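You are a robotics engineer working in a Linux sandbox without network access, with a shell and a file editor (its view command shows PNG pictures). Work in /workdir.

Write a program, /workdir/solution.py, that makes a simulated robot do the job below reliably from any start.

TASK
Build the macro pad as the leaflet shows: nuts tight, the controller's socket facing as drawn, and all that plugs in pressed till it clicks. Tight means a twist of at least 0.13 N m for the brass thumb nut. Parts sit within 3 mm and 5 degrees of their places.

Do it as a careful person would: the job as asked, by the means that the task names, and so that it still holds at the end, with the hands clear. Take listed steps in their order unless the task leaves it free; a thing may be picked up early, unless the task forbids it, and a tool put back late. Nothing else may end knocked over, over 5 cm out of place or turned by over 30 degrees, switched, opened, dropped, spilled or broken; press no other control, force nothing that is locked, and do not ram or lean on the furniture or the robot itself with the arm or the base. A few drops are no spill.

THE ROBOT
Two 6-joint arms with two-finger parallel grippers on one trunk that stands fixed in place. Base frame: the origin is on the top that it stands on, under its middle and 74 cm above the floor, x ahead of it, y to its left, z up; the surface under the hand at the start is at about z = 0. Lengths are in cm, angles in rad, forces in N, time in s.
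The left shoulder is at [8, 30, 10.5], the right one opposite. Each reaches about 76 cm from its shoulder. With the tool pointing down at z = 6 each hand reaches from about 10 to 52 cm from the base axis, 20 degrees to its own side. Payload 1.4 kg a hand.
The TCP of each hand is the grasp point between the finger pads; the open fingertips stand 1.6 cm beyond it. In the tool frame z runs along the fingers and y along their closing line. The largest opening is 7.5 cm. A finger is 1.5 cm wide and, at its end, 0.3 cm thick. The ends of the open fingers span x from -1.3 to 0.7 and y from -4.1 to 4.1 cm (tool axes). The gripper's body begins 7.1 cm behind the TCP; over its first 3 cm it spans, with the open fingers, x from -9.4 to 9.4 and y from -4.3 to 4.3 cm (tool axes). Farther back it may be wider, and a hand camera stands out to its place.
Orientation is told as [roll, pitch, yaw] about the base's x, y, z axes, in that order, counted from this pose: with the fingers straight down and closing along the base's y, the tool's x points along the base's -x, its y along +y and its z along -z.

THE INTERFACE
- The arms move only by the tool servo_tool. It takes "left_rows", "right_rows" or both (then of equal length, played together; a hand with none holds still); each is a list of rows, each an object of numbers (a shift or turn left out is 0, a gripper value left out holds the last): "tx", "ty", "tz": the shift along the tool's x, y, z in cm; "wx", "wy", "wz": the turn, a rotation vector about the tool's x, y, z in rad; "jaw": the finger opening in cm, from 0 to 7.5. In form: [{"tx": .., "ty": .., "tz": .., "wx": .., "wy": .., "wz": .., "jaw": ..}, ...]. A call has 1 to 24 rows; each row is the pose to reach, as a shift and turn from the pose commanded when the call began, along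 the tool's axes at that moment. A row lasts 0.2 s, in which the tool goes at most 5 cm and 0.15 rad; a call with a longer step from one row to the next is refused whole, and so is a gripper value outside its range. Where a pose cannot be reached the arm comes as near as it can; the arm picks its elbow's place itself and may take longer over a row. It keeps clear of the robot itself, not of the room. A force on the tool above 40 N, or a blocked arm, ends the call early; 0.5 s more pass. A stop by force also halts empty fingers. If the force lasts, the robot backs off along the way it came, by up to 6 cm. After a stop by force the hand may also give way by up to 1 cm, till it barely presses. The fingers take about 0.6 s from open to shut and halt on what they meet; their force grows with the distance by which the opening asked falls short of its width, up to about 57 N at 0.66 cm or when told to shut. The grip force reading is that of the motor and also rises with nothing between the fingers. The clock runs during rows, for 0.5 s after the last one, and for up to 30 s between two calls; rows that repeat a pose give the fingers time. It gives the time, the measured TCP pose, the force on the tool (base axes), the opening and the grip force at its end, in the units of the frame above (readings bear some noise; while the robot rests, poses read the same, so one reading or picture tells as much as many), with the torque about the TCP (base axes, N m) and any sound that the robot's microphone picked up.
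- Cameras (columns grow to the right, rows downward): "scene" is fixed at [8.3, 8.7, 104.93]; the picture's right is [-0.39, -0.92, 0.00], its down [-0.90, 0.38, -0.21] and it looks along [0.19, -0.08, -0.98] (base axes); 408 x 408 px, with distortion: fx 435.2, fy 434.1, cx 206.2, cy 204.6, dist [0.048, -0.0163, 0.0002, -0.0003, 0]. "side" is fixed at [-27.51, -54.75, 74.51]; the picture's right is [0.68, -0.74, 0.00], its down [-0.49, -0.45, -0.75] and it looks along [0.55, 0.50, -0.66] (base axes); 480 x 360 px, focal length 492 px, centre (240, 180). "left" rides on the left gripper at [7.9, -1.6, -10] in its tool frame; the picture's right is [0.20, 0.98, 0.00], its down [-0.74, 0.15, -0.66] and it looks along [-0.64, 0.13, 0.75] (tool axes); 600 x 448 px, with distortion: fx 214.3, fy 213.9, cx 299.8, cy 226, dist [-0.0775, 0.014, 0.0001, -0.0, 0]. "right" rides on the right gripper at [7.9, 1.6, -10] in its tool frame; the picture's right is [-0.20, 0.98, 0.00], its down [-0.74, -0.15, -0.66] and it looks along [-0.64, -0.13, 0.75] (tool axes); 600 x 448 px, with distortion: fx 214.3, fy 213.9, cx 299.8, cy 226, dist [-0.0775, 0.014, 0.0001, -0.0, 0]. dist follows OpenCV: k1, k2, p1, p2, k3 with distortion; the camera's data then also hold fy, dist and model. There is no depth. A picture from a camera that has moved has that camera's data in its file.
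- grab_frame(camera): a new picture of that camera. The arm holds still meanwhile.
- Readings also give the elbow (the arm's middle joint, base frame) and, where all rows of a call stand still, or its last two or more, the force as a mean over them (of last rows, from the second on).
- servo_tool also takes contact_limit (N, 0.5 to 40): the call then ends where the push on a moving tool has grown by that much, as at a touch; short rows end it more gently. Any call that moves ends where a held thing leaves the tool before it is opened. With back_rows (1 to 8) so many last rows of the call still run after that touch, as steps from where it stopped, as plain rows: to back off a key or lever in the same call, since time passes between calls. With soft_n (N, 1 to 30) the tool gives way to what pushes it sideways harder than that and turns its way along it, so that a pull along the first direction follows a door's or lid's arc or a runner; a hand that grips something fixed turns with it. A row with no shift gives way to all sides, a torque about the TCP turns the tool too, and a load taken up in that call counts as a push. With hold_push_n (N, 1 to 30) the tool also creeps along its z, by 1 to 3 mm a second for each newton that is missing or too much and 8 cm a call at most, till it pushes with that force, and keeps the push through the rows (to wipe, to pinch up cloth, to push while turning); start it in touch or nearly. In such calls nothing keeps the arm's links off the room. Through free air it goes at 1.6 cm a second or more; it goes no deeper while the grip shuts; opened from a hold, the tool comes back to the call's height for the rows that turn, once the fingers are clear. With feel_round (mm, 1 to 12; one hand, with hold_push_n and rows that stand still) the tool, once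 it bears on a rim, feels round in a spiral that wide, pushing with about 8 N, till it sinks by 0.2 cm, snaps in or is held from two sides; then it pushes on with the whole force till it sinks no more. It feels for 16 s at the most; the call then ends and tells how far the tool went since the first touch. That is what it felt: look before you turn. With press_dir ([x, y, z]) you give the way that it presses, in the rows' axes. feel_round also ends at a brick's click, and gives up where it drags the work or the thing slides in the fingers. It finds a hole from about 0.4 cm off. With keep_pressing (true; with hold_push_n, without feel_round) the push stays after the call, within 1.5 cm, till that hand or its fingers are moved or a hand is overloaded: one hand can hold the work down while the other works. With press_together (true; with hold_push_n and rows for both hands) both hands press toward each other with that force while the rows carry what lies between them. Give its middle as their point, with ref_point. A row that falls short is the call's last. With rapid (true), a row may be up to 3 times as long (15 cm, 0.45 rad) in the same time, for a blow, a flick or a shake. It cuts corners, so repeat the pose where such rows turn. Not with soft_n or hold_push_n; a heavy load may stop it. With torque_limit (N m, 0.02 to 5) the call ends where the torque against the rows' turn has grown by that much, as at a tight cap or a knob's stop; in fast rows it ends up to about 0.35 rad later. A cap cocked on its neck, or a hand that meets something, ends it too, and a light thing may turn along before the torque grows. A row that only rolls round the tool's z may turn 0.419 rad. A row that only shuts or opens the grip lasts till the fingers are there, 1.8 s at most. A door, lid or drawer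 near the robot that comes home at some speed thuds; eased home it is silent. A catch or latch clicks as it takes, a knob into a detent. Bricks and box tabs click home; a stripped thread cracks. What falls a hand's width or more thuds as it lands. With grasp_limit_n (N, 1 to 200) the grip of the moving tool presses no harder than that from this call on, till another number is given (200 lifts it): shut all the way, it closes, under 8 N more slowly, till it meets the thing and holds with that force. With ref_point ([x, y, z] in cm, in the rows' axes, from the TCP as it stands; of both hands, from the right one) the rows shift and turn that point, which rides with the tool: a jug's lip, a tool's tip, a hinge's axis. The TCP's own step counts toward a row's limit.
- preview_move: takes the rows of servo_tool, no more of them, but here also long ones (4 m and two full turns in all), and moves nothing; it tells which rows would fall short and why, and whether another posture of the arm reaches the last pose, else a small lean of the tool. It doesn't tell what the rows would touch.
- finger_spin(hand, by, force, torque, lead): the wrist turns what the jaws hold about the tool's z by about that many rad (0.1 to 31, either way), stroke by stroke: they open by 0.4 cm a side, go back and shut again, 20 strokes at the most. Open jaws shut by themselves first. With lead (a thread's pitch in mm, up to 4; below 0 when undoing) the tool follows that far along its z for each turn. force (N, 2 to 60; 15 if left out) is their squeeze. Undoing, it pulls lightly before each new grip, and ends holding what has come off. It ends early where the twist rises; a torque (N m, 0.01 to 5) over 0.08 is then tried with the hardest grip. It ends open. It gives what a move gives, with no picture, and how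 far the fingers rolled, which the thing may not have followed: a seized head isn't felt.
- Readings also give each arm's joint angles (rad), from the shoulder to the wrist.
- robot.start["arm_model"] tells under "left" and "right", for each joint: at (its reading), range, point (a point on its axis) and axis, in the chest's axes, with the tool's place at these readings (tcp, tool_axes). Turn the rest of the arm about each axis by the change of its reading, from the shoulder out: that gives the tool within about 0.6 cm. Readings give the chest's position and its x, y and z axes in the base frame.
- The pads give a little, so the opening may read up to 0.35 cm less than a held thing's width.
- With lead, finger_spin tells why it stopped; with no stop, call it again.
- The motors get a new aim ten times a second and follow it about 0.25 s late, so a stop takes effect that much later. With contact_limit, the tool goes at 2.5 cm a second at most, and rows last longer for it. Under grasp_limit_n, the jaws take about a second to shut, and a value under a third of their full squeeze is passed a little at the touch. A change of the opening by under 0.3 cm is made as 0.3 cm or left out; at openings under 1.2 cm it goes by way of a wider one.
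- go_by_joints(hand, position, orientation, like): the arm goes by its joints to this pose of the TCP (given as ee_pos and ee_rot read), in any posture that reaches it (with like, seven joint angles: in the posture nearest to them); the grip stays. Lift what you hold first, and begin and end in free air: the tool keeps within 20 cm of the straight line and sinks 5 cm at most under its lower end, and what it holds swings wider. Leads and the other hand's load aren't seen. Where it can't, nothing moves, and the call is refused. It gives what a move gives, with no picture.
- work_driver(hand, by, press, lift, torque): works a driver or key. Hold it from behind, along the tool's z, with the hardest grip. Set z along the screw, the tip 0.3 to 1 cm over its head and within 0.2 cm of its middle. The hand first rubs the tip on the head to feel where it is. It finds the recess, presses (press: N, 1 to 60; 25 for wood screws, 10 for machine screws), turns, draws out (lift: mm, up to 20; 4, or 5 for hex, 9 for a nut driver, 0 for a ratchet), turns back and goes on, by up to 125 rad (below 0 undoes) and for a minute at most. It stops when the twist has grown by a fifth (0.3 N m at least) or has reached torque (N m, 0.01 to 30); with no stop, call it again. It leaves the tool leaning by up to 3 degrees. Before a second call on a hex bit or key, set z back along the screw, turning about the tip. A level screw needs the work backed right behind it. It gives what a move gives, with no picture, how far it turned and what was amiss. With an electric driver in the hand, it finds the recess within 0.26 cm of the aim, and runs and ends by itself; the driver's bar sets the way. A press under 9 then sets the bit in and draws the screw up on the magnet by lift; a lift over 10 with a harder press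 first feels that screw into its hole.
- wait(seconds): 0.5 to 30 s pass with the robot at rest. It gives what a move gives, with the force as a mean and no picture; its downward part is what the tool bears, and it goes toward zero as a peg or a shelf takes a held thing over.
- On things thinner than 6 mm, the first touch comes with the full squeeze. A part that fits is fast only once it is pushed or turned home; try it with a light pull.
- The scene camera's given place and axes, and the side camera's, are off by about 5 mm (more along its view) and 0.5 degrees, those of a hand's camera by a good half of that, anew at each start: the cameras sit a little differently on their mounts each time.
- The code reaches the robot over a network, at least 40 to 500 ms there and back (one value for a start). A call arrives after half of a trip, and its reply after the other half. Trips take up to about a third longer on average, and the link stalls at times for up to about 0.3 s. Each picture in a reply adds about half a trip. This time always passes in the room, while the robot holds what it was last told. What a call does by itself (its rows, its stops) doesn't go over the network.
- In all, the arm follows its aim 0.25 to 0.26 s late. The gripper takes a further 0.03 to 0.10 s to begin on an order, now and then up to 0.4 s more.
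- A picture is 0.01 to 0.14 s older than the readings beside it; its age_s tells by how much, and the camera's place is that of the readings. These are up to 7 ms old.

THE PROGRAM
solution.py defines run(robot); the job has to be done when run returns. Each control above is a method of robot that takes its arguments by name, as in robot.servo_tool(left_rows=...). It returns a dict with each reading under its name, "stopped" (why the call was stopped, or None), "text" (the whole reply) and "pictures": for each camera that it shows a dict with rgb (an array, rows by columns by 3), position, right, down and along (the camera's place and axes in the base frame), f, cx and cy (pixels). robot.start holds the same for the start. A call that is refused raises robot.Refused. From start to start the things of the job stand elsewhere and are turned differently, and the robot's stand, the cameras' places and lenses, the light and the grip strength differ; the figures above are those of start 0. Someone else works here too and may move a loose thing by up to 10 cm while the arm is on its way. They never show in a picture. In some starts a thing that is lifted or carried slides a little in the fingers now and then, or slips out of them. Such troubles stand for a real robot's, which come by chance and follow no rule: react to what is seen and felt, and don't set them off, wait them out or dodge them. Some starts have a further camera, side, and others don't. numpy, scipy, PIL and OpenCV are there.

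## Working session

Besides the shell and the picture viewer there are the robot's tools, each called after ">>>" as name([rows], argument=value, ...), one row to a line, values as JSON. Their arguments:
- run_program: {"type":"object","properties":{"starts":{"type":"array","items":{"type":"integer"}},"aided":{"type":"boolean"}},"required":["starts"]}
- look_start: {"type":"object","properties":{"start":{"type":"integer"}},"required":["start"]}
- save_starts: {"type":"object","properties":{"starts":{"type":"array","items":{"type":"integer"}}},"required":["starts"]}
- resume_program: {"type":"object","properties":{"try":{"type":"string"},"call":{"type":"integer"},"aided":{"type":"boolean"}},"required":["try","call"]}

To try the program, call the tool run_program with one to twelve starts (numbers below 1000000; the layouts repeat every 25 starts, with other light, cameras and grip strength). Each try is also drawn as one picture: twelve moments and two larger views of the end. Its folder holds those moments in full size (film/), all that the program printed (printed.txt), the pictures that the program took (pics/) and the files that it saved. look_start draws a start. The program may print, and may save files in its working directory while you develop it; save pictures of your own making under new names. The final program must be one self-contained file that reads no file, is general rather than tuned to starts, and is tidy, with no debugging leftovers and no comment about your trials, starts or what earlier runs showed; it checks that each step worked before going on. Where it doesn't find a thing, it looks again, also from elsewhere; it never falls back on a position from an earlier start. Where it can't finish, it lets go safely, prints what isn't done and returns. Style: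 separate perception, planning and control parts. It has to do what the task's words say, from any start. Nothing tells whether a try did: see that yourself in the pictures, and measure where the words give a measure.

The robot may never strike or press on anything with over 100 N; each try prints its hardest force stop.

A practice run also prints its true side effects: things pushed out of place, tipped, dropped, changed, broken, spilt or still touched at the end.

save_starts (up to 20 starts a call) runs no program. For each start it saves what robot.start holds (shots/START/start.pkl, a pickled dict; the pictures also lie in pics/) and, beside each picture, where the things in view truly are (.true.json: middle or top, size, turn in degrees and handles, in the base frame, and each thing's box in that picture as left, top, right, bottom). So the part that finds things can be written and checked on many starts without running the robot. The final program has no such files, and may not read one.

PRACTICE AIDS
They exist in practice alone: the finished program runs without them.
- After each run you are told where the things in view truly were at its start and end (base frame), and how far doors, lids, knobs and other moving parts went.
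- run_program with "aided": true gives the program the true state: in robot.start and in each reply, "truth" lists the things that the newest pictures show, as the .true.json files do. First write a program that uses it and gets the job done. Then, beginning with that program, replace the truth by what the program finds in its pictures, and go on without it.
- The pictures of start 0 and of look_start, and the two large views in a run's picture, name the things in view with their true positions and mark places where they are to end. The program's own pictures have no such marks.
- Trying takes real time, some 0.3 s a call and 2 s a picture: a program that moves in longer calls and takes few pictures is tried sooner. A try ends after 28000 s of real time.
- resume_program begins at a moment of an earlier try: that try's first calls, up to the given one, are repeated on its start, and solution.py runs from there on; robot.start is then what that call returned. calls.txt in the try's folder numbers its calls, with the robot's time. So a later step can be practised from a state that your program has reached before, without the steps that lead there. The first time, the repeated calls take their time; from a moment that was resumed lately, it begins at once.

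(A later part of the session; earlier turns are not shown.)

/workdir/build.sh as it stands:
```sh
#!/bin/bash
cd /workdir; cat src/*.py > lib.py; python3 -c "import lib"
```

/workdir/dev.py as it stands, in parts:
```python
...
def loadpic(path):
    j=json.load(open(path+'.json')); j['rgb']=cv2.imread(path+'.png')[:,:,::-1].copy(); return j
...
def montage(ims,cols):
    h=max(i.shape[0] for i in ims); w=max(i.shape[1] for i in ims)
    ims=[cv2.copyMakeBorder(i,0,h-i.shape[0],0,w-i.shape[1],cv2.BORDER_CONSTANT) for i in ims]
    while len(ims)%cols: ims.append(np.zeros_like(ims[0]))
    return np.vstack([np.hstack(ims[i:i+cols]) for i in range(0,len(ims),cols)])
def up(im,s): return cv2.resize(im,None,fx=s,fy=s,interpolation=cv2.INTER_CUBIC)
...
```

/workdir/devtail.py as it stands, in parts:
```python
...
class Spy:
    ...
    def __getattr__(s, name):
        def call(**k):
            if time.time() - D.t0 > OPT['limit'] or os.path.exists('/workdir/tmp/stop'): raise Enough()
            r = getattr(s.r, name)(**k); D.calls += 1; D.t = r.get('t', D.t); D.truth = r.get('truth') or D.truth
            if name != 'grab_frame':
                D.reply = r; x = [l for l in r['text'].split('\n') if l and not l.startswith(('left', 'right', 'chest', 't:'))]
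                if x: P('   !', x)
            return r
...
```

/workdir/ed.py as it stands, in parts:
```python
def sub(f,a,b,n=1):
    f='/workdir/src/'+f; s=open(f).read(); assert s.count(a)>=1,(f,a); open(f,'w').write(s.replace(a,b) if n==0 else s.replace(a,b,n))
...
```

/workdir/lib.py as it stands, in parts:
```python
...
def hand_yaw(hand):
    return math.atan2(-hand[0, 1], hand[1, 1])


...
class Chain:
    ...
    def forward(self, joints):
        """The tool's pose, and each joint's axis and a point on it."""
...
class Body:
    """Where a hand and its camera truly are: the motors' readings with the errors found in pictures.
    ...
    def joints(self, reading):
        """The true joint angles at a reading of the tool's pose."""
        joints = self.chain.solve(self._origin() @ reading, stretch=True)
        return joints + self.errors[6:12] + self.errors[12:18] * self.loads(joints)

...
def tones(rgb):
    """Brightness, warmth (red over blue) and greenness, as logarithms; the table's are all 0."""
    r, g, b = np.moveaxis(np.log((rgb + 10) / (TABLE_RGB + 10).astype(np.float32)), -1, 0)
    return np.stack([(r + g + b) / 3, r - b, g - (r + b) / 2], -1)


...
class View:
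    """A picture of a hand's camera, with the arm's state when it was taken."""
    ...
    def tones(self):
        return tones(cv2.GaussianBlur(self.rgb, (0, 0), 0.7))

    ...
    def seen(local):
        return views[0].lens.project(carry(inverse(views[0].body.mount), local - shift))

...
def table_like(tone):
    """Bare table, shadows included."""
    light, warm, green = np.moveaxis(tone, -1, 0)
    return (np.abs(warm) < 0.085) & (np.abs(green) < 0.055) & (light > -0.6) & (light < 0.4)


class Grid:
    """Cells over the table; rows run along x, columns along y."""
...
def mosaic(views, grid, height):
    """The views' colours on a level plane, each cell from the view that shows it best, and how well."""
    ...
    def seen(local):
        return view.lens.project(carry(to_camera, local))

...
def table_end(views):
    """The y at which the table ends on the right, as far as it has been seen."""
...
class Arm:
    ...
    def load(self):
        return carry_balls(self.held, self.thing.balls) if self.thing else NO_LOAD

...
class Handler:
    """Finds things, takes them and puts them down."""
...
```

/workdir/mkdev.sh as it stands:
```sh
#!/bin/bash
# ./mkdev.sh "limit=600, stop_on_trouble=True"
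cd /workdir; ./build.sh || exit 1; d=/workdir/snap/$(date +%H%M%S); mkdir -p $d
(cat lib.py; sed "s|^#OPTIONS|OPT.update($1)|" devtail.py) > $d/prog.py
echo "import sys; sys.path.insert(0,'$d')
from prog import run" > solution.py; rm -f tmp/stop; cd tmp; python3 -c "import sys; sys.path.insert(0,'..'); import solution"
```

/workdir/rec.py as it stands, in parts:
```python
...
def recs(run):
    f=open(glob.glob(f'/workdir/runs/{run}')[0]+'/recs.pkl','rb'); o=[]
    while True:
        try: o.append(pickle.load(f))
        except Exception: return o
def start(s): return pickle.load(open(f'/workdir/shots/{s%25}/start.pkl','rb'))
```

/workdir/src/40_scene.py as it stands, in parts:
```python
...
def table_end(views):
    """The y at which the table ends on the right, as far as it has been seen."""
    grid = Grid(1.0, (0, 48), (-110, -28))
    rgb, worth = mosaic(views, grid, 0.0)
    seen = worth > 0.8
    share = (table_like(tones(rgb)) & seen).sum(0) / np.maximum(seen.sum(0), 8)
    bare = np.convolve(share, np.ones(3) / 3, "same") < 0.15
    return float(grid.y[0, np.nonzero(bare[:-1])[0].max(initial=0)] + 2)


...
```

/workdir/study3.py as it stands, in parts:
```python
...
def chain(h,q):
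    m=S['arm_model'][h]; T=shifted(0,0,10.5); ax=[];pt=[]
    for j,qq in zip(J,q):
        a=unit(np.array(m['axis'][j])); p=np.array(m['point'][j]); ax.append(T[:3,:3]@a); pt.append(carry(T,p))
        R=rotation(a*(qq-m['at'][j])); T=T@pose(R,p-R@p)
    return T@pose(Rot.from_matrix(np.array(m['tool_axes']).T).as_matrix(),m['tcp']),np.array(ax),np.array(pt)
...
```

```bash
cd /workdir; cat src/32_plates* src/33_parts*; cat rec.py ed.py show.py
```

```text
# ================================================================ perception: plates

TONE_BLUR = np.array([0.12, 0.04, 0.04], np.float32)
EDGE_MIX = np.array([[0.33, 0.33, 0.33], [1.0, 0, -0.85], [-0.6, 1.1, -0.5]], np.float32).T


def likeness(tone, *shades):
    """How well tones match any of these shades, from 0 to 1."""
    ranges = [np.array(SHADES[shade], np.float32).T for shade in shades]
    beyond = [np.maximum(np.maximum(low - tone, tone - high), 0) / TONE_BLUR for low, high in ranges]
    return np.exp(-0.5 * np.min([(far * far).sum(-1) for far in beyond], 0))


def steps_along(profiles, width):
    """At each place of the profiles, the mean over the samples before it less that over those after it."""
    kernel = np.r_[np.ones(width), 0, -np.ones(width)].astype(np.float32) / width
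    return cv2.filter2D(profiles, -1, kernel[None], borderType=cv2.BORDER_REPLICATE)


def trace_rims(view, thing, frame, reach):
    """Looks for a thing's rims within reach (pixels) of where its pose puts them.

    Gives, for the samples that the view shows: how the pose moves each across its rim, how far it
    is from the rim in the picture, that distance's spread (infinite where no rim is seen).
    """
    to_camera = inverse(view.camera) @ frame

    def seen(local):
        return view.lens.project(carry(to_camera, local))

    points, across, flank, vague = thing.outline(seen, reach >= 4)
    pixels = seen(points)
    keep = view.shows(pixels, 3) if len(points) else np.zeros(0, bool)
    if keep.sum() < 4:
        return np.zeros((0, 6)), np.zeros(0), np.zeros(0)
    points, pixels, across, flank, vague = (values[keep] for values in (points, pixels, across, flank, vague))

    pitch = 0.5 if reach < 4 else 1.0
    offsets = np.arange(-math.ceil(reach / pitch) - 4, math.ceil(reach / pitch) + 5) * pitch
    line = pixels[:, None] + across[:, None] * offsets[:, None]
    rgb = sample(view.rgb, line)
    step = steps_along(likeness(tones(rgb), *thing.shades), 4)
    if reach < 4:
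        slope = np.linalg.norm(steps_along(rgb @ EDGE_MIX, 1), axis=-1)
        worth = slope * np.clip(cv2.dilate(step, np.ones((1, 5))) / 0.3, 0, 1) / 3.0
    else:
        worth = step * 3.0 * np.exp(-0.5 * (offsets / reach) ** 2)
    worth = worth * view.shows(line, 2)
    rows, best = np.arange(len(worth)), worth[:, 4:-4].argmax(1) + 4
    before, peak, after = (worth[rows, best + i] for i in (-1, 0, 1))
    found = (peak > 1.0) & (peak >= before) & (peak >= after)
    gaps = offsets[best] + pitch * 0.5 * (before - after) / np.minimum(before - 2 * peak + after, -1e-6)
    spreads = (0.3 + 1.0 / np.maximum(peak, 1.0) + 1.2 * flank) if reach < 4 else reach / 4 + flank / 2
    moves = np.stack([((seen(points + 1e-3 * axis) - pixels) * across).sum(1) / 1e-3 for axis in np.eye(3)], 1)
    return np.hstack([moves, np.cross(points, moves)]), np.where(found, gaps, 0), np.where(found, spreads * vague, np.inf)


def rim_equations(effect, gaps, spreads, prior_firm, prior_pull):
    """Normal equations of the rim samples, with those that disagree with the rest weighed down."""
    step = np.zeros(6)
    for _ in range(4):
        weights = 1 / (spreads ** 2 + (gaps - effect @ step) ** 2)
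        weights *= 1 / (1 + ((gaps - effect @ step) / (3 * spreads)) ** 2)
        firm, pull = effect.T @ (effect * weights[:, None]), -effect.T @ (weights * gaps)
        step = -np.linalg.solve(firm + prior_firm, pull + prior_pull)
    agreeing = np.isfinite(spreads) & (np.abs(gaps - effect @ step) < 2 * spreads)
    return firm, pull, step, agreeing


class Fit:
    """The pose near a guess at which a thing's rims best match some views."""

    def __init__(self, views, thing, guess, spread, reaches):
        self.frame, prior = guess, np.diag(np.asarray(spread, float) ** -2)
        for reach in reaches:
            traces = [trace_rims(view, thing, self.frame, reach) for view in views]
            effect, gaps, spreads = (np.concatenate(part) for part in zip(*traces))
            prior_pull = prior @ twist_of(inverse(guess) @ self.frame)
            self.firm, pull, step, agreeing = rim_equations(effect, gaps, spreads, prior, prior_pull)
            self.frame = self.frame @ twisted(step)
        self.pull = pull + self.firm @ step
        self.agreeing, self.shown = int(agreeing.sum()), len(agreeing)      # how many samples agree, and of how many
        crosswise = agreeing[np.abs(effect[:, 0]) > np.abs(effect[:, 1])]
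        self.good = self.agreeing >= 25 and agreeing.mean() > 0.45 and crosswise.sum() >= max(3, 0.35 * len(crosswise))
        self.refuted = self.shown >= 50 and (agreeing.mean() < 0.3 or len(crosswise) >= 20 and crosswise.mean() < 0.15)


class Sighting(Fit):
    """What one view tells about a plate's pose relative to its camera."""

    def __init__(self, view, plate, guess, spread):
        super().__init__([view], plate, guess, spread * np.array([1, 1, 1, 0.12, 0.08, 0.08]), (8, 5, 3, 2, 2))
        self.view, self.relative = view, inverse(view.camera) @ self.frame
        into_plate = adjoint(inverse(self.frame) @ view.hand)
        noise = into_plate @ np.diag(VIEW_NOISE ** 2) @ into_plate.T
        loosen = np.linalg.inv(np.eye(6) + self.firm @ noise)
        self.firm, self.pull = loosen @ self.firm, loosen @ self.pull

    def linearised(self, frame):
        gap = twist_of(inverse(self.view.camera @ self.relative) @ frame)
        weight = 1 / (1 + gap @ self.firm @ gap / 12)
        return weight * self.firm, weight * (self.firm @ gap + self.pull)


def match_plate(plate, grid, evidence):
    """The level poses (x, y, yaw) at which a plate best covers the evidence for it, with their scores."""
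    span = np.arange(-28, 29) * grid.step
    x, y = np.meshgrid(span, span, indexing="ij")
    best, turns = np.full(grid.shape, -9.0, np.float32), np.zeros(grid.shape)
    for yaw in np.arange(0, 2 * math.pi / plate.turns, math.pi / 36):
        u, v = x * math.cos(yaw) + y * math.sin(yaw), y * math.cos(yaw) - x * math.sin(yaw)
        top = plate.covers(u, v)
        beside = ~top & (np.abs(u) < HALF_LENGTH + 1.0) & (np.abs(v) < HALF_WIDTH + 1.0)
        kernel = top / top.sum() - 0.8 * beside / beside.sum()
        score = cv2.filter2D(evidence, -1, kernel.astype(np.float32), borderType=cv2.BORDER_CONSTANT)
        turns[score > best] = yaw
        best = np.maximum(best, score)
    peaks = np.argwhere((best == cv2.dilate(best, np.ones((13, 13)))) & (best > 0.2))
    found = [(float(best[i, j]), (grid.x[i, j], grid.y[i, j], turns[i, j])) for i, j in peaks]
    return sorted(found, reverse=True)


def best_views(views, frame, count):
    """The views that show most of a plate, and most sharply."""
    marks = carry(frame, [(u, v, 0) for u in (-10, -5, 0, 5, 10) for v in (-2.8, 2.8)])
    worth = [(np.minimum(view.sharpness(marks), 12) * view.shows(view.project(marks), 4)).sum() for view in views]
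    return [views[i] for i in np.argsort(worth)[::-1][:count] if worth[i] > 20]


def lift_plate(views, plate, place):
    """A plate's full pose from its level pose in a mosaic, and the share of its rims that is seen."""
    height = plate.thickness + (0 if plate is BASE else STICK_TOP)
    level = flat_pose(place[0], place[1], height, place[2])
    views, fits = best_views(views, level, 5), []
    leans = [(0, 0)] if plate is BASE else [(0, 0), (0.25, 0), (-0.25, 0), (0, 0.08), (0, -0.08)]
    spread = [2, 2, 0.2, 0.03, 0.02, 0.2] if plate is BASE else [2, 2, 0.7, 0.15, 0.08, 0.2]
    for lean in leans if views else ():
        fit = Fit(views, plate, level @ twisted([0, 0, 0, *lean, 0]), spread, (12, 10, 7, 5, 3, 3))
        fits.append((fit.agreeing / max(fit.shown, 60), fit.frame))
        if fits[0][0] > 0.8:
            break
    share, frame = max(fits, key=lambda fit: fit[0], default=(0.0, level))
    return share, frame @ HALF_TURN if plate.turns == 1 and facing(views, plate, frame) < 0 else frame


def facing(views, plate, frame):
    """Above 0 if the views show a plate's ends where this pose puts them, below 0 if they are the other way round."""
    looks = []
    for turned in (frame @ HALF_TURN, frame):
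        seen = [(view, view.project(carry(turned, plate.telltales))) for view in views]
        alike = [likeness(sample(view.tones, pixels), *plate.shades)[view.shows(pixels)] for view, pixels in seen]
        looks.append(np.concatenate(alike + [[0.5]]).mean())
    return looks[0] - looks[1]


def over(thing, frame, points, margin):
    """Which points lie over or under a thing, and how far above its frame's plane."""
    local = carry(inverse(frame), points)
    return (np.abs(local[..., :2]) < thing.half_sizes + margin).all(-1), local[..., 2]


def find_plate(views, plate, allowed, known, refuted):
    """A plate's pose, or None if the views do not show it.

    It may lie partly under the known plates; poses that a close look has refuted count less.
    """
    def hidden(points):
        return np.any([over(other, frame, points, 0.3)[0] for other, frame in known] + [np.zeros(points.shape[:-1], bool)], 0)

    grid = Grid(0.4, (-8, 60), (-92, 40))
    rgb, worth = mosaic(views, grid, 1.2)
    evidence = (likeness(tones(rgb), *plate.shades) * (worth > 1) * allowed(grid.x, grid.y)).astype(np.float32)
    evidence[hidden(grid.points(1.2))] = 0.25
    matches = [(score, place) for score, place in match_plate(plate, grid, evidence)
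               if hidden(carry(flat_pose(*place[:2], 1.2, place[2]), plate.points)).mean() < 0.8]
    fits = [(0.85, None)]
    for score, place in matches[:3]:
        if score > 0.5 * matches[0][0]:
            share, frame = lift_plate(views, plate, place)
            in_sight = max(1 - hidden(carry(frame, plate.points)).mean(), 0.35)
            doubt = 0.15 * sum(distance(frame, old) < 0.8 for old in refuted)
            fits.append((min(share / in_sight, 1.0) + 0.5 * score - doubt, frame))
    return max(fits, key=lambda fit: fit[0])[1]


# ================================================================ perception: small parts

BLOB_HEIGHT = 0.75
ON_TABLE = np.array([0.5, 0.5, 0.03, 0.005, 0.005, 0.3])      # how far a part on the table may be from a first guess
IN_HAND = np.array([0.2, 0.2, 0.03, 0.02, 0.02, 0.04])        # the same in the fingers

Find = collections.namedtuple("Find", "part score frame")


def find_blobs(view, shade):
    """The places of the patches of a shade that are about as large as a small part."""
    low, high = np.array(SHADES[shade], np.float32).T
    mask = cv2.inRange(view.tones, low - TONE_BLUR / 2, high + TONE_BLUR / 2) & (255 * (view.clearance > 2)).astype(np.uint8)
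    _, _, stats, middles = cv2.connectedComponentsWithStats(cv2.morphologyEx(mask, cv2.MORPH_CLOSE, np.ones((5, 5))))
    places = view.on_plane(middles[1:], BLOB_HEIGHT)
    scales = view.lens.focal[0] / carry(inverse(view.camera), places)[:, 2]
    areas, spans = stats[1:, 4] / scales ** 2, stats[1:, 2:4].max(1) / scales
    return places[(areas > 0.35) & (stats[1:, 4] > 8) & (spans < 6.5) & (view.sharpness(places) > 3)]


def closest_views(views, place, count):
    """The views that show a small place best."""
    ring = place + disc(1.2, 0)[::3]
    worth = np.array([view.sharpness(place) * (view.camera[2, 3] / norm(view.camera[:3, 3] - place))
                      * view.shows(view.project(ring), 3).mean() ** 2 for view in views])
    return [views[i] for i in np.argsort(-worth)[:count] if worth[i] > max(1.0, 0.55 * worth.max())]


def resemblance(view, part, frame):
    """How well a drawing of the part's colour at this pose matches the view: 1 at best."""
    pixels = view.project(carry(frame, part.corners))
    corner = np.floor(pixels.min(0)) - 4
    width, height = np.minimum(np.ceil(pixels.max(0)) + 5 - corner, 200).astype(int)
    drawing = np.zeros((3 * height, 3 * width), np.uint8)
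    for solid, value in [(part.corners, 255)] + [(solid, 0) for solid in part.trim]:
        fill_hull(drawing, 3 * (view.project(carry(frame, solid)) - corner) + 1, value)
    drawn = cv2.GaussianBlur(cv2.resize(drawing, (width, height), interpolation=cv2.INTER_AREA) / 255, (0, 0), 1.0)
    window = np.stack(np.meshgrid(np.arange(width), np.arange(height)), -1) + corner
    shown, rgb = view.shows(window, 2), sample(view.rgb, window)
    drawn, tone = drawn[shown], tones(rgb[shown])
    own = likeness(tone, part.shades[0]) * drawn
    if own.sum() < 1:
        return 0.0
    tint = (tone - NEUTRAL) * ([1, 0, 0] if part is KNOB else [0, 1, 2])
    usual = own @ tint / own.sum()
    seen = np.clip(tint @ usual / (usual @ usual), 0, 1)
    for shade in part.shades[1:]:
        seen = np.maximum(seen, drawn * likeness(tone, shade))
    return (1 - ((seen - drawn) ** 2).sum() / (drawn ** 2).sum()) * min(1.0, own.sum() / drawn.sum() / part.share)


def fit_part(views, part, place):
    """The pose on the table near a place at which a part best matches the views."""
    fits = []
    for yaw in np.arange(0, math.pi / max(part.turns // 2, 1), 0.53) if part.turns else [0]:
        fit = Fit(views, part, flat_pose(*place[:2], 0, yaw), ON_TABLE, (8, 5, 4, 3, 2))
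        for turned in (fit.frame, fit.frame @ HALF_TURN) if part.turns == 1 else (fit.frame,):
            looks = np.mean(sorted(resemblance(view, part, turned) for view in views)[-2:])
            fits.append((0.75 * looks + 0.25 * fit.agreeing / max(fit.shown, 20), levelled(turned, 0)))
    return Find(part, *max(fits, key=lambda fit: fit[0]))


def find_parts(views, shades, allowed):
    """For each patch of these shades in an allowed place, the part that it is most like."""
    finds = []
    for shade in shades:
        places = np.vstack([find_blobs(view, shade) for view in views])
        places = places[allowed(places[:, 0], places[:, 1])]
        while len(places):
            close = np.linalg.norm(places[:, None] - places, axis=-1) < 1.0
            place = np.median(places[close[close.sum(1).argmax()]], 0)
            places = places[np.linalg.norm(places - place, axis=1) > 1.6]
            near = closest_views(views, place, 3)
            if near:
                fits = [fit_part(near, part, place) for part in PARTS if shade in part.shades]
                finds.append(max(fits, key=lambda find: find.score))
    kept = []
    for find in sorted(finds, key=lambda find: -find.score):
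        if find.score > find.part.least and all(distance(find.frame, other.frame) > 1.4 for other in kept):
            kept.append(find)
    return kept


def in_hand(view, thing, guess):
    """The pose of a thing in the fingers; None if the view does not show it well."""
    if thing in LAYERS:
        fit = Sighting(view, thing, guess, 0.3)
        return fit.frame if fit.good else None
    fit = Fit([view], thing, guess, IN_HAND, (5, 3, 2, 2))
    return fit.frame if fit.agreeing >= max(7, 0.65 * fit.shown) else None


from lib import *
from dev import *
np.set_printoptions(suppress=True,linewidth=200,precision=2)
NAMED={t.name:t for t in LAYERS+PARTS}
def recs(run):
    f=open(glob.glob(f'/workdir/runs/{run}')[0]+'/recs.pkl','rb'); o=[]
    while True:
        try: o.append(pickle.load(f))
        except Exception: return o
def start(s): return pickle.load(open(f'/workdir/shots/{s%25}/start.pkl','rb'))
def sub(f,a,b,n=1):
    f='/workdir/src/'+f; s=open(f).read(); assert s.count(a)>=1,(f,a); open(f,'w').write(s.replace(a,b) if n==0 else s.replace(a,b,n))
def cut(f,a,b,new):
    """replace from the start of a up to (not including) b; b None = end"""
    f='/workdir/src/'+f; s=open(f).read(); i=s.index(a); j=s.index(b,i+1) if b else len(s); open(f,'w').write(s[:i]+new+s[j:])
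import sys,glob
from dev import *
run=glob.glob(f'runs/{sys.argv[1]}*')[0]; box=eval(sys.argv[2]); sc=float(sys.argv[3]); cols=int(sys.argv[4])
fs=sorted(f for f in glob.glob(run+'/pics/*.png') if 'left' in f[-9:] or 'right' in f[-10:])
sel=sys.argv[5] if len(sys.argv)>5 else ':'
fs=eval(f'fs[{sel}]') if ':' in sel else [fs[i] for i in eval('['+sel+']')]
ims=[]
for f in fs:
    im=cv2.imread(f)[box[1]:box[3],box[0]:box[2]]; im=cv2.resize(im,None,fx=sc,fy=sc,interpolation=cv2.INTER_CUBIC if sc>1 else cv2.INTER_AREA)
    ims.append(cv2.putText((255*(im/255.)**.75).astype(np.uint8),f.split('/')[-1][:-4],(3,14),0,.5,(0,255,255)))
cv2.imwrite('v/a.png',montage(ims,cols))
```

```bash
cd /workdir; ls runs | tail -8; cat runs/030_start6/log.txt | cut -c1-400; ls runs/030_start6 runs/030_start6/film; cat runs/030_start6/calls.txt | tail -30 | cut -c1-200
```

```text
025_start12
026_start12
027_start12
028_start12
029_start12
030_start0
030_start12
030_start6
   0.0 c0 ===== 0 look round (real 0 s, cpu 0)
  25.7 c12    ! ['the right forearm leant on something, up to 7 N']
  27.7 c14    ! ['the right forearm leant on something, up to 18 N', 'stops so far: 1', 'stopped in row 5 (right hand): the arm was blocked; the commanded pose is now the measured one']
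  27.7 c14 TROUBLE stopped in row 5 (right hand): the arm was blocked; the commanded pose is now the measured one ['attempt', 'survey', 'tour', 'follow', 'play']
  31.5 c15    ! ['stops so far: 1']
  36.4 c17    ! ['stops so far: 1']
  39.8 c19    ! ['stops so far: 1']
  42.7 c21    ! ['stops so far: 1']
  46.8 c23    ! ['stops so far: 1']
  50.3 c25    ! ['stops so far: 1']
  51.8 c26    ! ['the right forearm leant on something, up to 12 N', 'stops so far: 2', 'stopped in row 3 (right hand): the arm was blocked; the commanded pose is now the measured one']
  51.8 c26 TROUBLE stopped in row 3 (right hand): the arm was blocked; the commanded pose is now the measured one ['attempt', 'survey', 'tour', 'follow', 'play']
  55.1 c27    ! ['stops so far: 2']
  60.5 c29    ! ['stops so far: 2']
  64.0 c31    ! ['stops so far: 2']
  68.9 c33    ! ['stops so far: 2']
  71.8 c35    ! ['stops so far: 2']
  77.5 c37    ! ['stops so far: 2']
  80.1 c38    ! ['stops so far: 2']
  82.2 c39    ! ['stops so far: 2']
  85.1 c41    ! ['stops so far: 2']
  90.9 c43    ! ['stops so far: 2']
  93.8 c44    ! ['stops so far: 2']
  97.6 c46    ! ['stops so far: 2']
 102.7 c48    ! ['stops so far: 2']
 106.6 c50    ! ['stops so far: 2']
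 110.7 c52    ! ['stops so far: 2']
 114.0 c54    ! ['stops so far: 2']
 118.2 c56    ! ['stops so far: 2']
 120.7 c58    ! ['stops so far: 2']
 124.9 c60    ! ['stops so far: 2']
 124.9 c61 tour 18 views
 124.9 c61 table -55.0 20 leaflet 48.0
 124.9 c61 plates top  [39.51  5.61  1.49] y90 t0.3 n6; swit [24.03  5.63  1.52] y-90 t0.2 n7; circ [ 37.01 -33.95   1.5 ] y61 t0.0 n12; spac [ 39.5  -41.47   1.4 ] y90 t0.0 n6; cork [ 39.55 -17.93   1.39] y90 t0.0 n5; base [ 24.53 -17.45   0.85] y87 t0.0 n10;
 124.9 c61 finds red switch 0.99 [ 14. -14.]; knob 0.99 [32. -6.]; yellow switch 0.98 [ 50. -46.]; red keycap 0.94 [ 8. -3.]; nut 0.94 [ 46. -51.]; green keycap 0.92 [44. -4.]; blue keycap 0.92 [17.  5.]; nut 0.92 [ 33. -12.]; yellow keycap 0.90 [ 16. -11.]; blue switch 0.87 [ 29. -48.]; green switch 0.86 [ 45. -31.]; display 0.86 [ 17. -43.]; knob 0.72 [25.  9.]; knob 0.70 [ 55. -28.]; controller
 124.9 c61 ===== 1 set up the base (real 156 s, cpu 17)
 124.9 c61 EXCEPTION Traceback (most recent call last):
  File "solution.py", line 2437, in run
    if D.step: checkpoint(f'step{D.step:02}')
               ~~~~~~~~~~^^^^^^^^^^^^^^^^^^^^
  File "solution.py", line 2331, in checkpoint
    with gzip.open(name + '.pkl.gz', 'wb', 1) as f: Pk(f).dump(D.B)
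                                                    ~~~~~~~~~~^^^^^
_pickle.PicklingError: Can't pickle <class '<run_path>.Builder'>: import of module '<run_path>' failed

runs/030_start6:
calls.txt
film
film.png
last.pkl.gz
log.txt
pics
printed.txt
recs.pkl
solution.py
step01.pkl.gz

runs/030_start6/film:
00_0s.png
01_13s.png
02_22s.png
03_36s.png
04_50s.png
05_60s.png
06_69s.png
07_85s.png
08_98s.png
09_111s.png
10_118s.png
11_125s.png
32 64.2 s grab_frame
33 68.9 s servo_tool
34 69.1 s grab_frame
35 71.8 s servo_tool
36 72.0 s grab_frame
37 77.5 s servo_tool
38 80.1 s servo_tool
39 82.2 s servo_tool
40 82.5 s grab_frame
41 85.1 s servo_tool
42 85.3 s grab_frame
43 90.9 s servo_tool
44 93.8 s servo_tool
45 94.1 s grab_frame
46 97.6 s servo_tool
47 97.8 s grab_frame
48 102.7 s servo_tool
49 102.9 s grab_frame
50 106.6 s servo_tool
51 106.8 s grab_frame
52 110.7 s servo_tool
53 111.0 s grab_frame
54 114.0 s servo_tool
55 114.3 s grab_frame
56 118.2 s servo_tool
57 118.4 s grab_frame
58 120.7 s servo_tool
59 121.0 s grab_frame
60 124.9 s servo_tool
61 125.1 s grab_frame
```

```bash
cd /workdir; python3 -c "
from rec import *
R=recs('030_start6')
S=start(6); B={s:Body(s,S) for s in ('left','right')}
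E=R[-1]['errors']
for r in R:
    if r['side']=='right':
        b=B['right']; q=b.joints(r['reading']); t,a,p=b.chain.forward(q)
        print(r['call'], r['reading'][:3,3], round(hand_yaw(r['reading']),2), 'elbow',p[2],'knuckle',p[3],'wrist',p[4])
import cv2
ims=[cv2.imread(f) for f in ['runs/030_start6/film/02_22s.png','runs/030_start6/film/04_50s.png']]
print([i.shape for i in ims])
cv2.imwrite('v/a.png',np.hstack(ims))
"; ls shots/6/pics
```

```text
13 [ 25.49 -45.33  11.67] -1.52 elbow [ 10.88 -35.81  36.3 ] knuckle [ 27.07 -55.    33.87] wrist [ 28.55 -56.76  25.8 ]
40 [ 28.64 -40.97  11.48] -1.31 elbow [ 11.96 -34.63  36.31] knuckle [ 31.82 -49.97  33.77] wrist [ 33.74 -51.47  25.74]
42 [ 28.26 -40.94  11.52] -2.14 elbow [  6.62 -30.64  36.87] knuckle [ 24.32 -48.37  33.99] wrist [ 26.75 -50.81  26.34]
45 [ 30.21 -24.03  11.52] 1.95 elbow [  6.39 -29.75  36.85] knuckle [ 27.4  -16.1   33.96] wrist [ 30.41 -14.14  26.37]
47 [ 13.35 -45.92  11.72] 0.56 elbow [  1.06 -26.13  35.57] knuckle [ 20.84 -41.71  34.12] wrist [ 23.47 -43.78  26.43]
49 [ 20.3  -20.3   11.54] -1.12 elbow [ -1.75 -32.68  34.85] knuckle [ 22.08 -24.47  35.54] wrist [ 25.88 -23.16  28.17]
51 [12.86 -6.11 11.29] 0.44 elbow [  9.47 -23.39  36.32] knuckle [21.14 -1.2  33.56] wrist [22.25  0.9  25.51]
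53 [ 20.94 -37.33  11.84] 1.25 elbow [ -0.64 -30.26  35.45] knuckle [ 24.53 -29.31  34.17] wrist [ 27.7  -29.19  26.4 ]
55 [ 18.   -42.33  11.39] 0.06 elbow [  5.69 -29.84  36.79] knuckle [ 27.38 -42.36  33.79] wrist [ 29.5  -43.59  25.77]
57 [  5.2  -12.73  11.94] -0.07 elbow [  4.15 -38.05  34.83] knuckle [  9.77 -13.49  35.91] wrist [10.68 -9.53 28.57]
59 [ 10.59 -13.78  11.37] 0.44 elbow [  5.88 -30.2   36.8 ] knuckle [18.81 -8.76 33.69] wrist [20.01 -6.78 25.62]
61 [ 22.35 -25.78  11.66] 1.94 elbow [  1.33 -34.21  35.57] knuckle [ 20.03 -17.36  34.02] wrist [ 22.38 -15.25  26.25]
[(400, 640, 3), (400, 640, 3)]
000_left.json
000_left.png
000_left.true.json
000_right.json
000_right.png
000_right.true.json
000_scene.json
000_scene.png
000_scene.true.json
000_side.json
000_side.png
000_side.true.json
```

View /workdir/v/a.png

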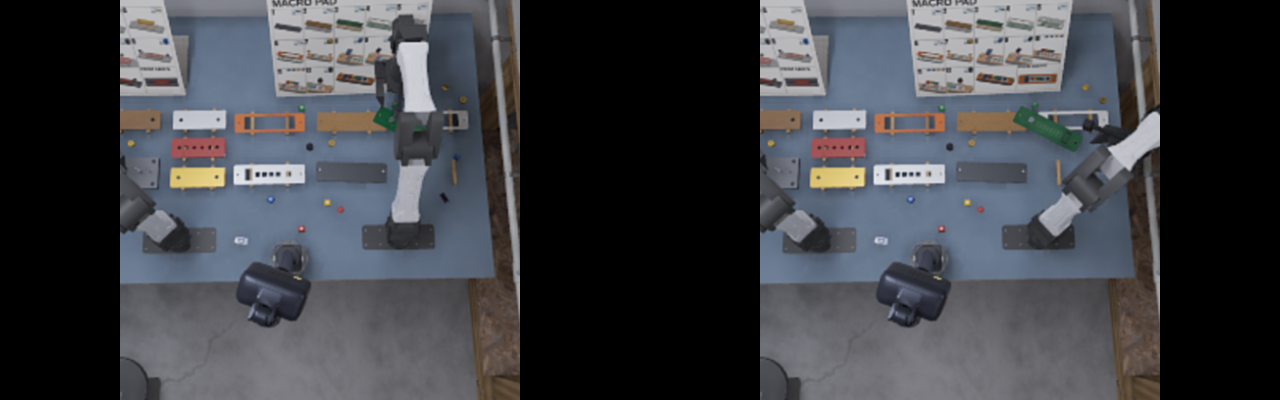

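```bash
cd /workdir; cat dev.py | head -80; cat toff.py; python3 -c "
from rec import *
for s in range(25):
    S=start(s); 
    class R: start=S
    H=Handler(R); T=json.load(open(f'shots/{s}/pics/000_scene.true.json'))
    T=T if isinstance(T,list) else T.get('things',T)
    ck=[t['centre'][1] for t in T if 'cork' in t['name']]
    print(s, table_end(H.first_views), ck)
"
```

```text
"""development helpers"""
import numpy as np, cv2, json, pickle
from scipy.spatial.transform import Rotation as Rot
R0=np.diag([-1.,1,-1])
def rpy2R(r): return Rot.from_euler('xyz',r).as_matrix()@R0
def R2rpy(R): return Rot.from_matrix(R@R0).as_euler('xyz')
def loadpic(path):
    j=json.load(open(path+'.json')); j['rgb']=cv2.imread(path+'.png')[:,:,::-1].copy(); return j
def KD(p):
    return np.array([[p['f'],0,p['cx']],[0,p.get('fy',p['f']),p['cy']],[0,0,1.]]), np.array(p.get('dist',[0]*5),float)
def camR(p): return np.array([p['right'],p['down'],p['along']],float).T
def proj(p,X):
    K,D=KD(p); Xc=(np.atleast_2d(X)-np.array(p['position']))@camR(p)
    return cv2.projectPoints(Xc,np.zeros(3),np.zeros(3),K,D)[0].reshape(-1,2)
def ray(p,uv):
    K,D=KD(p); n=cv2.undistortPoints(np.array(uv,float).reshape(-1,1,2),K,D).reshape(-1,2)
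    d=np.c_[n,np.ones(len(n))]@camR(p).T; return d/np.linalg.norm(d,axis=1,keepdims=True)
def onplane(p,uv,z=0):
    d=ray(p,uv); o=np.array(p['position']); return o+d*((z-o[2])/d[:,2:3])
def tri(obs):
    A=np.zeros((3,3));b=np.zeros(3)
    for p,uv in obs:
        d=ray(p,uv)[0];M=np.eye(3)-np.outer(d,d);A+=M;b+=M@np.array(p['position'])
    return np.linalg.solve(A,b)
def montage(ims,cols):
    h=max(i.shape[0] for i in ims); w=max(i.shape[1] for i in ims)
    ims=[cv2.copyMakeBorder(i,0,h-i.shape[0],0,w-i.shape[1],cv2.BORDER_CONSTANT) for i in ims]
    while len(ims)%cols: ims.append(np.zeros_like(ims[0]))
    return np.vstack([np.hstack(ims[i:i+cols]) for i in range(0,len(ims),cols)])
def up(im,s): return cv2.resize(im,None,fx=s,fy=s,interpolation=cv2.INTER_CUBIC)
def ortho(p,c,yaw,w,h,S,z):
    """top view centred on c; image right = direction yaw"""
    ex=np.array([np.cos(yaw),np.sin(yaw),0]); ey=np.array([-np.sin(yaw),np.cos(yaw),0])
    a,b=np.meshgrid((np.arange(int(w*S))-(int(w*S)-1)/2)/S,-(np.arange(int(h*S))-(int(h*S)-1)/2)/S)
    X=np.array([c[0],c[1],z])+a[...,None]*ex+b[...,None]*ey
    uv=proj(p,X.reshape(-1,3)).reshape(*a.shape,2).astype(np.float32)
    return cv2.remap(np.ascontiguousarray(p['rgb'][:,:,::-1]),uv[...,0],uv[...,1],cv2.INTER_CUBIC)
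import glob
KEY={'macro pad base':'base','cork sheet':'cork','green circuit board':'board','white spacer':'spacer','macro pad switch plate':'plate','orange top frame':'frame'}
def truth(s):
    th={}
    for f in glob.glob(f'/workdir/shots/{s%25}/pics/*.true.json'):
        for t in json.load(open(f))['things']: th[(t['name'],tuple(t['centre']))]=t
    return list(th.values())
def plates_true(s): return {KEY[t['name']]:t for t in truth(s) if t['name'] in KEY}
def views(s): return pickle.load(open(f'/workdir/v/views{s}.pkl','rb'))
SURVEYED=[0,1,2,3,4,5,6,7,8,9,10,11,12,13,14]
def flat_picture(v,frame,w,h,S):
    import lib
    a,b=np.meshgrid((np.arange(int(w*S))-(int(w*S)-1)/2)/S,-(np.arange(int(h*S))-(int(h*S)-1)/2)/S)
    px=v.project(lib.carry(frame,np.stack([a,b,0*a],-1)))
    return lib.sample(v.raw,px,cv2.INTER_CUBIC)[...,::-1].copy(), v.shows(px)
def crop(v,X,half,scale):
    c=np.round(v.project(np.array([X],float))[0]).astype(int)
    im=cv2.getRectSubPix(np.ascontiguousarray(v.raw[...,::-1]),(2*half+1,2*half+1),(float(c[0]),float(c[1])))
    return up(im,scale)
# offline: calibrate recorded surveys, save scenes
from lib import *
from dev import *
import sys,time,lib; lib.DEV=1
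np.set_printoptions(suppress=True,linewidth=200,precision=1)
NM=dict(zip(LAYERS,('base','cork','board','spacer','plate','frame')))
for s in [int(a) for a in sys.argv[1:]]:
    t0=time.time()
    vs=pickle.load(open(glob.glob(f'runs/00[89]_start{s}/views.pkl')[0],'rb')); T=plates_true(s); o=[]
    last={}
    for v in vs: v.reading=v.body.chain.forward(v.joints)[0]; v.update()
    bodies=sorted({id(v.body):v.body for v in vs}.values(),key=lambda b:b.side!='right')
    for v in vs[:2]: last[v.body.side]=v
    for v in vs:
        last[v.body.side]=v
        v.robot_balls=np.vstack([MAST]+[w.body.arm_balls(w.joints) for w in last.values()]+[w.body.hand_balls(w.joints) for w in last.values() if w is not v])
    S=Scene(bodies); S.calibrate(vs)
    for p in LAYERS:
        if p not in S.marks: o.append(NM[p]+' MISSING'); continue
        f=S.marks[p].frame; t=T[NM[p]]; c=carry(f,[0,0,{'board':.9,'base':.8}.get(NM[p],-p.thickness/2)]); d=c-t['centre']
        o.append(f"{NM[p][:2]} {d[0]:.1f},{d[1]:.1f},{d[2]:.1f} y{wrapped(np.degrees(yaw_of(f))-t['yaw'],360/p.turns):.0f}")
    lf=S.leaflets; lf=lf[lf[:,0]<60]
    print(s,'|'.join(o),'end',S.table_end,round(S.kit_end),'parts',len(S.things())-len(S.marks),'/',len(S.finds),'leaf',[(x,y) for x,y in lf[np.r_[True,np.abs(np.diff(lf,axis=0)).max(1)>1.5]].astype(int).tolist()],round(time.time()-t0),'s',flush=True)
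    for v in vs: v.bare; v.forget()
    pickle.dump(S,open(f'v/scene{s}.pkl','wb'))
0 -44.0 [-8.0]
1 -75.0 [-38.0]
2 -55.0 [-18.0]
3 -56.0 [-18.0]
4 -75.0 [-38.7]
5 -46.0 [-8.3]
6 -55.0 [-18.0]
7 -66.0 [-27.3]
8 -45.0 [-7.2]
9 -57.0 [-17.6]
10 -61.0 [-28.0]
11 -77.0 [-37.0]
12 -55.0 [-17.9]
13 -55.0 [-18.0]
14 -44.0 [-8.0]
15 -65.0 [-27.4]
16 -80.0 [-43.4]
17 -66.0 [-38.6]
18 -45.0 [-8.0]
19 -56.0 [-18.0]
20 -82.0 [-43.3]
21 -56.0 [-18.0]
22 -45.0 [-8.0]
23 -57.0 [-17.3]
24 -33.0 [-8.0]
```

```bash
cd /workdir; ls runs/030_start6/pics | head -12; cat >> rec.py <<'EOF'
def views_of(run, s, calibrated=True):
    """Views of a dev run, rebuilt from its pictures and records"""
    d=glob.glob(f'/workdir/runs/{run}')[0]; R=recs(run); S=start(s)
    fs=sorted(f[:-4] for f in glob.glob(d+'/pics/*.png') if not f.split('/')[-1].startswith('000'))
    B={k:Body(k,S) for k in ('left','right')}; out=[]
    class Lazy:
        def __len__(s): return min(len(R),len(fs))
        def __getitem__(s,i):
            if i>=len(s): raise IndexError
            r=R[i]; b=Body(r['side'],S); b.errors=r['errors']; b.mount=r['mount']; assert fs[i].endswith(r['side'])
            v=View(loadpic(fs[i]),b,r['reading'],r['opening'],r['balls'],r['table']); v.rec=r; v.file=fs[i]; return v
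    return Lazy()
EOF
python3 -c "
from rec import *
V=views_of('030_start6',6)
class R: start=start(6)
H=Handler(R); vs=list(H.first_views)
for v in V:
    vs.append(v); print(v.rec['call'],v.body.side,table_end(vs),end='; ')
"
```

```text
000_left.json
000_left.png
000_right.json
000_right.png
000_scene.json
000_scene.png
000_side.json
000_side.png
002_left.json
002_left.png
005_left.json
005_left.png
2 left -55.0; 4 left -55.0; 6 left -55.0; 8 left -65.0; 10 left -65.0; 13 right -64.0; 16 left -64.0; 18 left -64.0; 20 left -64.0; 22 left -64.0; 24 left -64.0; 28 left -64.0; 30 left -64.0; 32 left -64.0; 34 left -64.0; 36 left -64.0; 40 right -64.0; 42 right -56.0; 45 right -56.0; 47 right -57.0; 49 right -57.0; 51 right -57.0; 53 right -57.0; 55 right -57.0; 57 right -57.0; 59 right -57.0; 61 right -57.0; 
```

```bash
cd /workdir; cat > t.py <<'EOF'
from rec import *
ims=[]
for s in range(25):
    class R: start=start(s)
    H=Handler(R); v=H.first_views[0]
    grid=Grid(0.5,(-4,60),(-100,-20)); rgb,worth=mosaic([v],grid,0.)
    im=np.clip(rgb*1.5,0,255).astype(np.uint8)[...,::-1].copy(); tl=table_like(tones(rgb))&(worth>.8)
    im[tl]=im[tl]*[1,.6,.6]; im[worth<.8]//=2
    im=im[::-1,::-1].copy(); im=up(im,1.5); e=table_end([v]); x=int((-20-e)*3); cv2.line(im,(x,0),(x,200),(0,0,255)); cv2.putText(im,str(s),(3,180),0,.5,(0,255,255)); ims.append(im)
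cv2.imwrite('v/a.png',montage(ims,5))
EOF
python3 t.py
```

```text
(no output)
```

View /workdir/v/a.png

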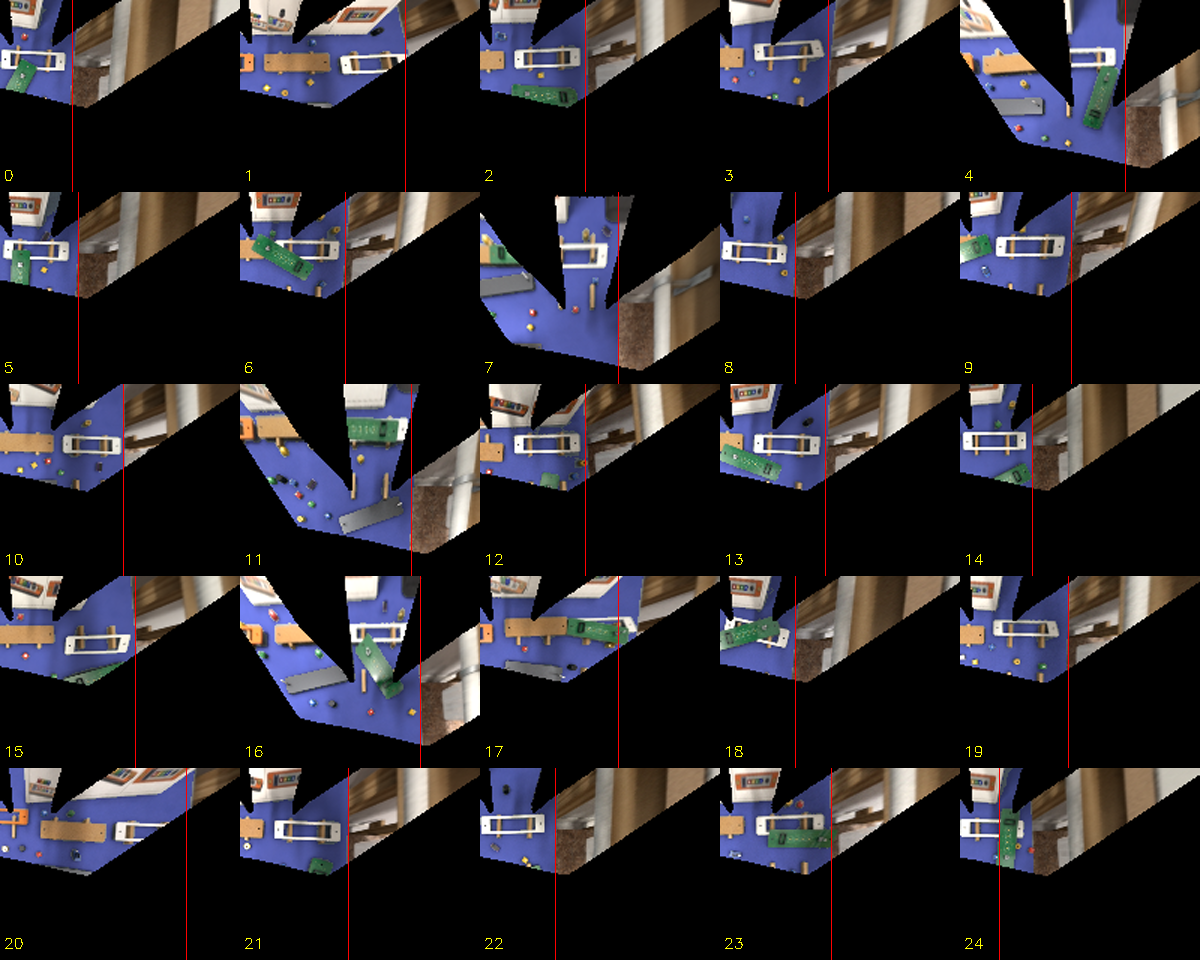

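```bash
cd /workdir; python3 - <<'EOF'
from ed import *
sub('40_scene.py','''    """The y at which the table ends on the right, as far as it has been seen."""
    grid = Grid(1.0, (0, 48), (-110, -28))
    rgb, worth = mosaic(views, grid, 0.0)''','''    """The y at which the table ends on the right, as far as the right hand has seen it."""
    grid = Grid(1.0, (0, 48), (-110, -28))
    rgb, worth = mosaic([view for view in views if view.body.side == "right"], grid, 0.0)''')
s=open('devtail.py').read()
s=s.replace("('left', 'right', 'chest', 't:'))]","('left', 'right', 'chest', 't:', 'stops so far'))]")
open('devtail.py','w').write(s)
EOF
./build.sh; python3 -c "
from rec import *
for s in (0,6,12):
  V=views_of(f'030_start{s}',s)
  class R: start=start(s)
  H=Handler(R); vs=list(H.first_views)
  for v in V:
    if v.body.side=='right': vs.append(v); print(table_end(vs),end='; ')
  print()
"; ./mkdev.sh "limit=900"
```

```text
-45.0; -45.0; -44.0; -44.0; -45.0; -45.0; -45.0; -45.0; -45.0; -45.0; -45.0; 
-56.0; -56.0; -56.0; -56.0; -57.0; -57.0; -57.0; -57.0; -57.0; -57.0; -57.0; -57.0; 
-54.0; -55.0; -55.0; -55.0; -55.0; -55.0; -55.0; -55.0; -55.0; -55.0; -55.0; 
```

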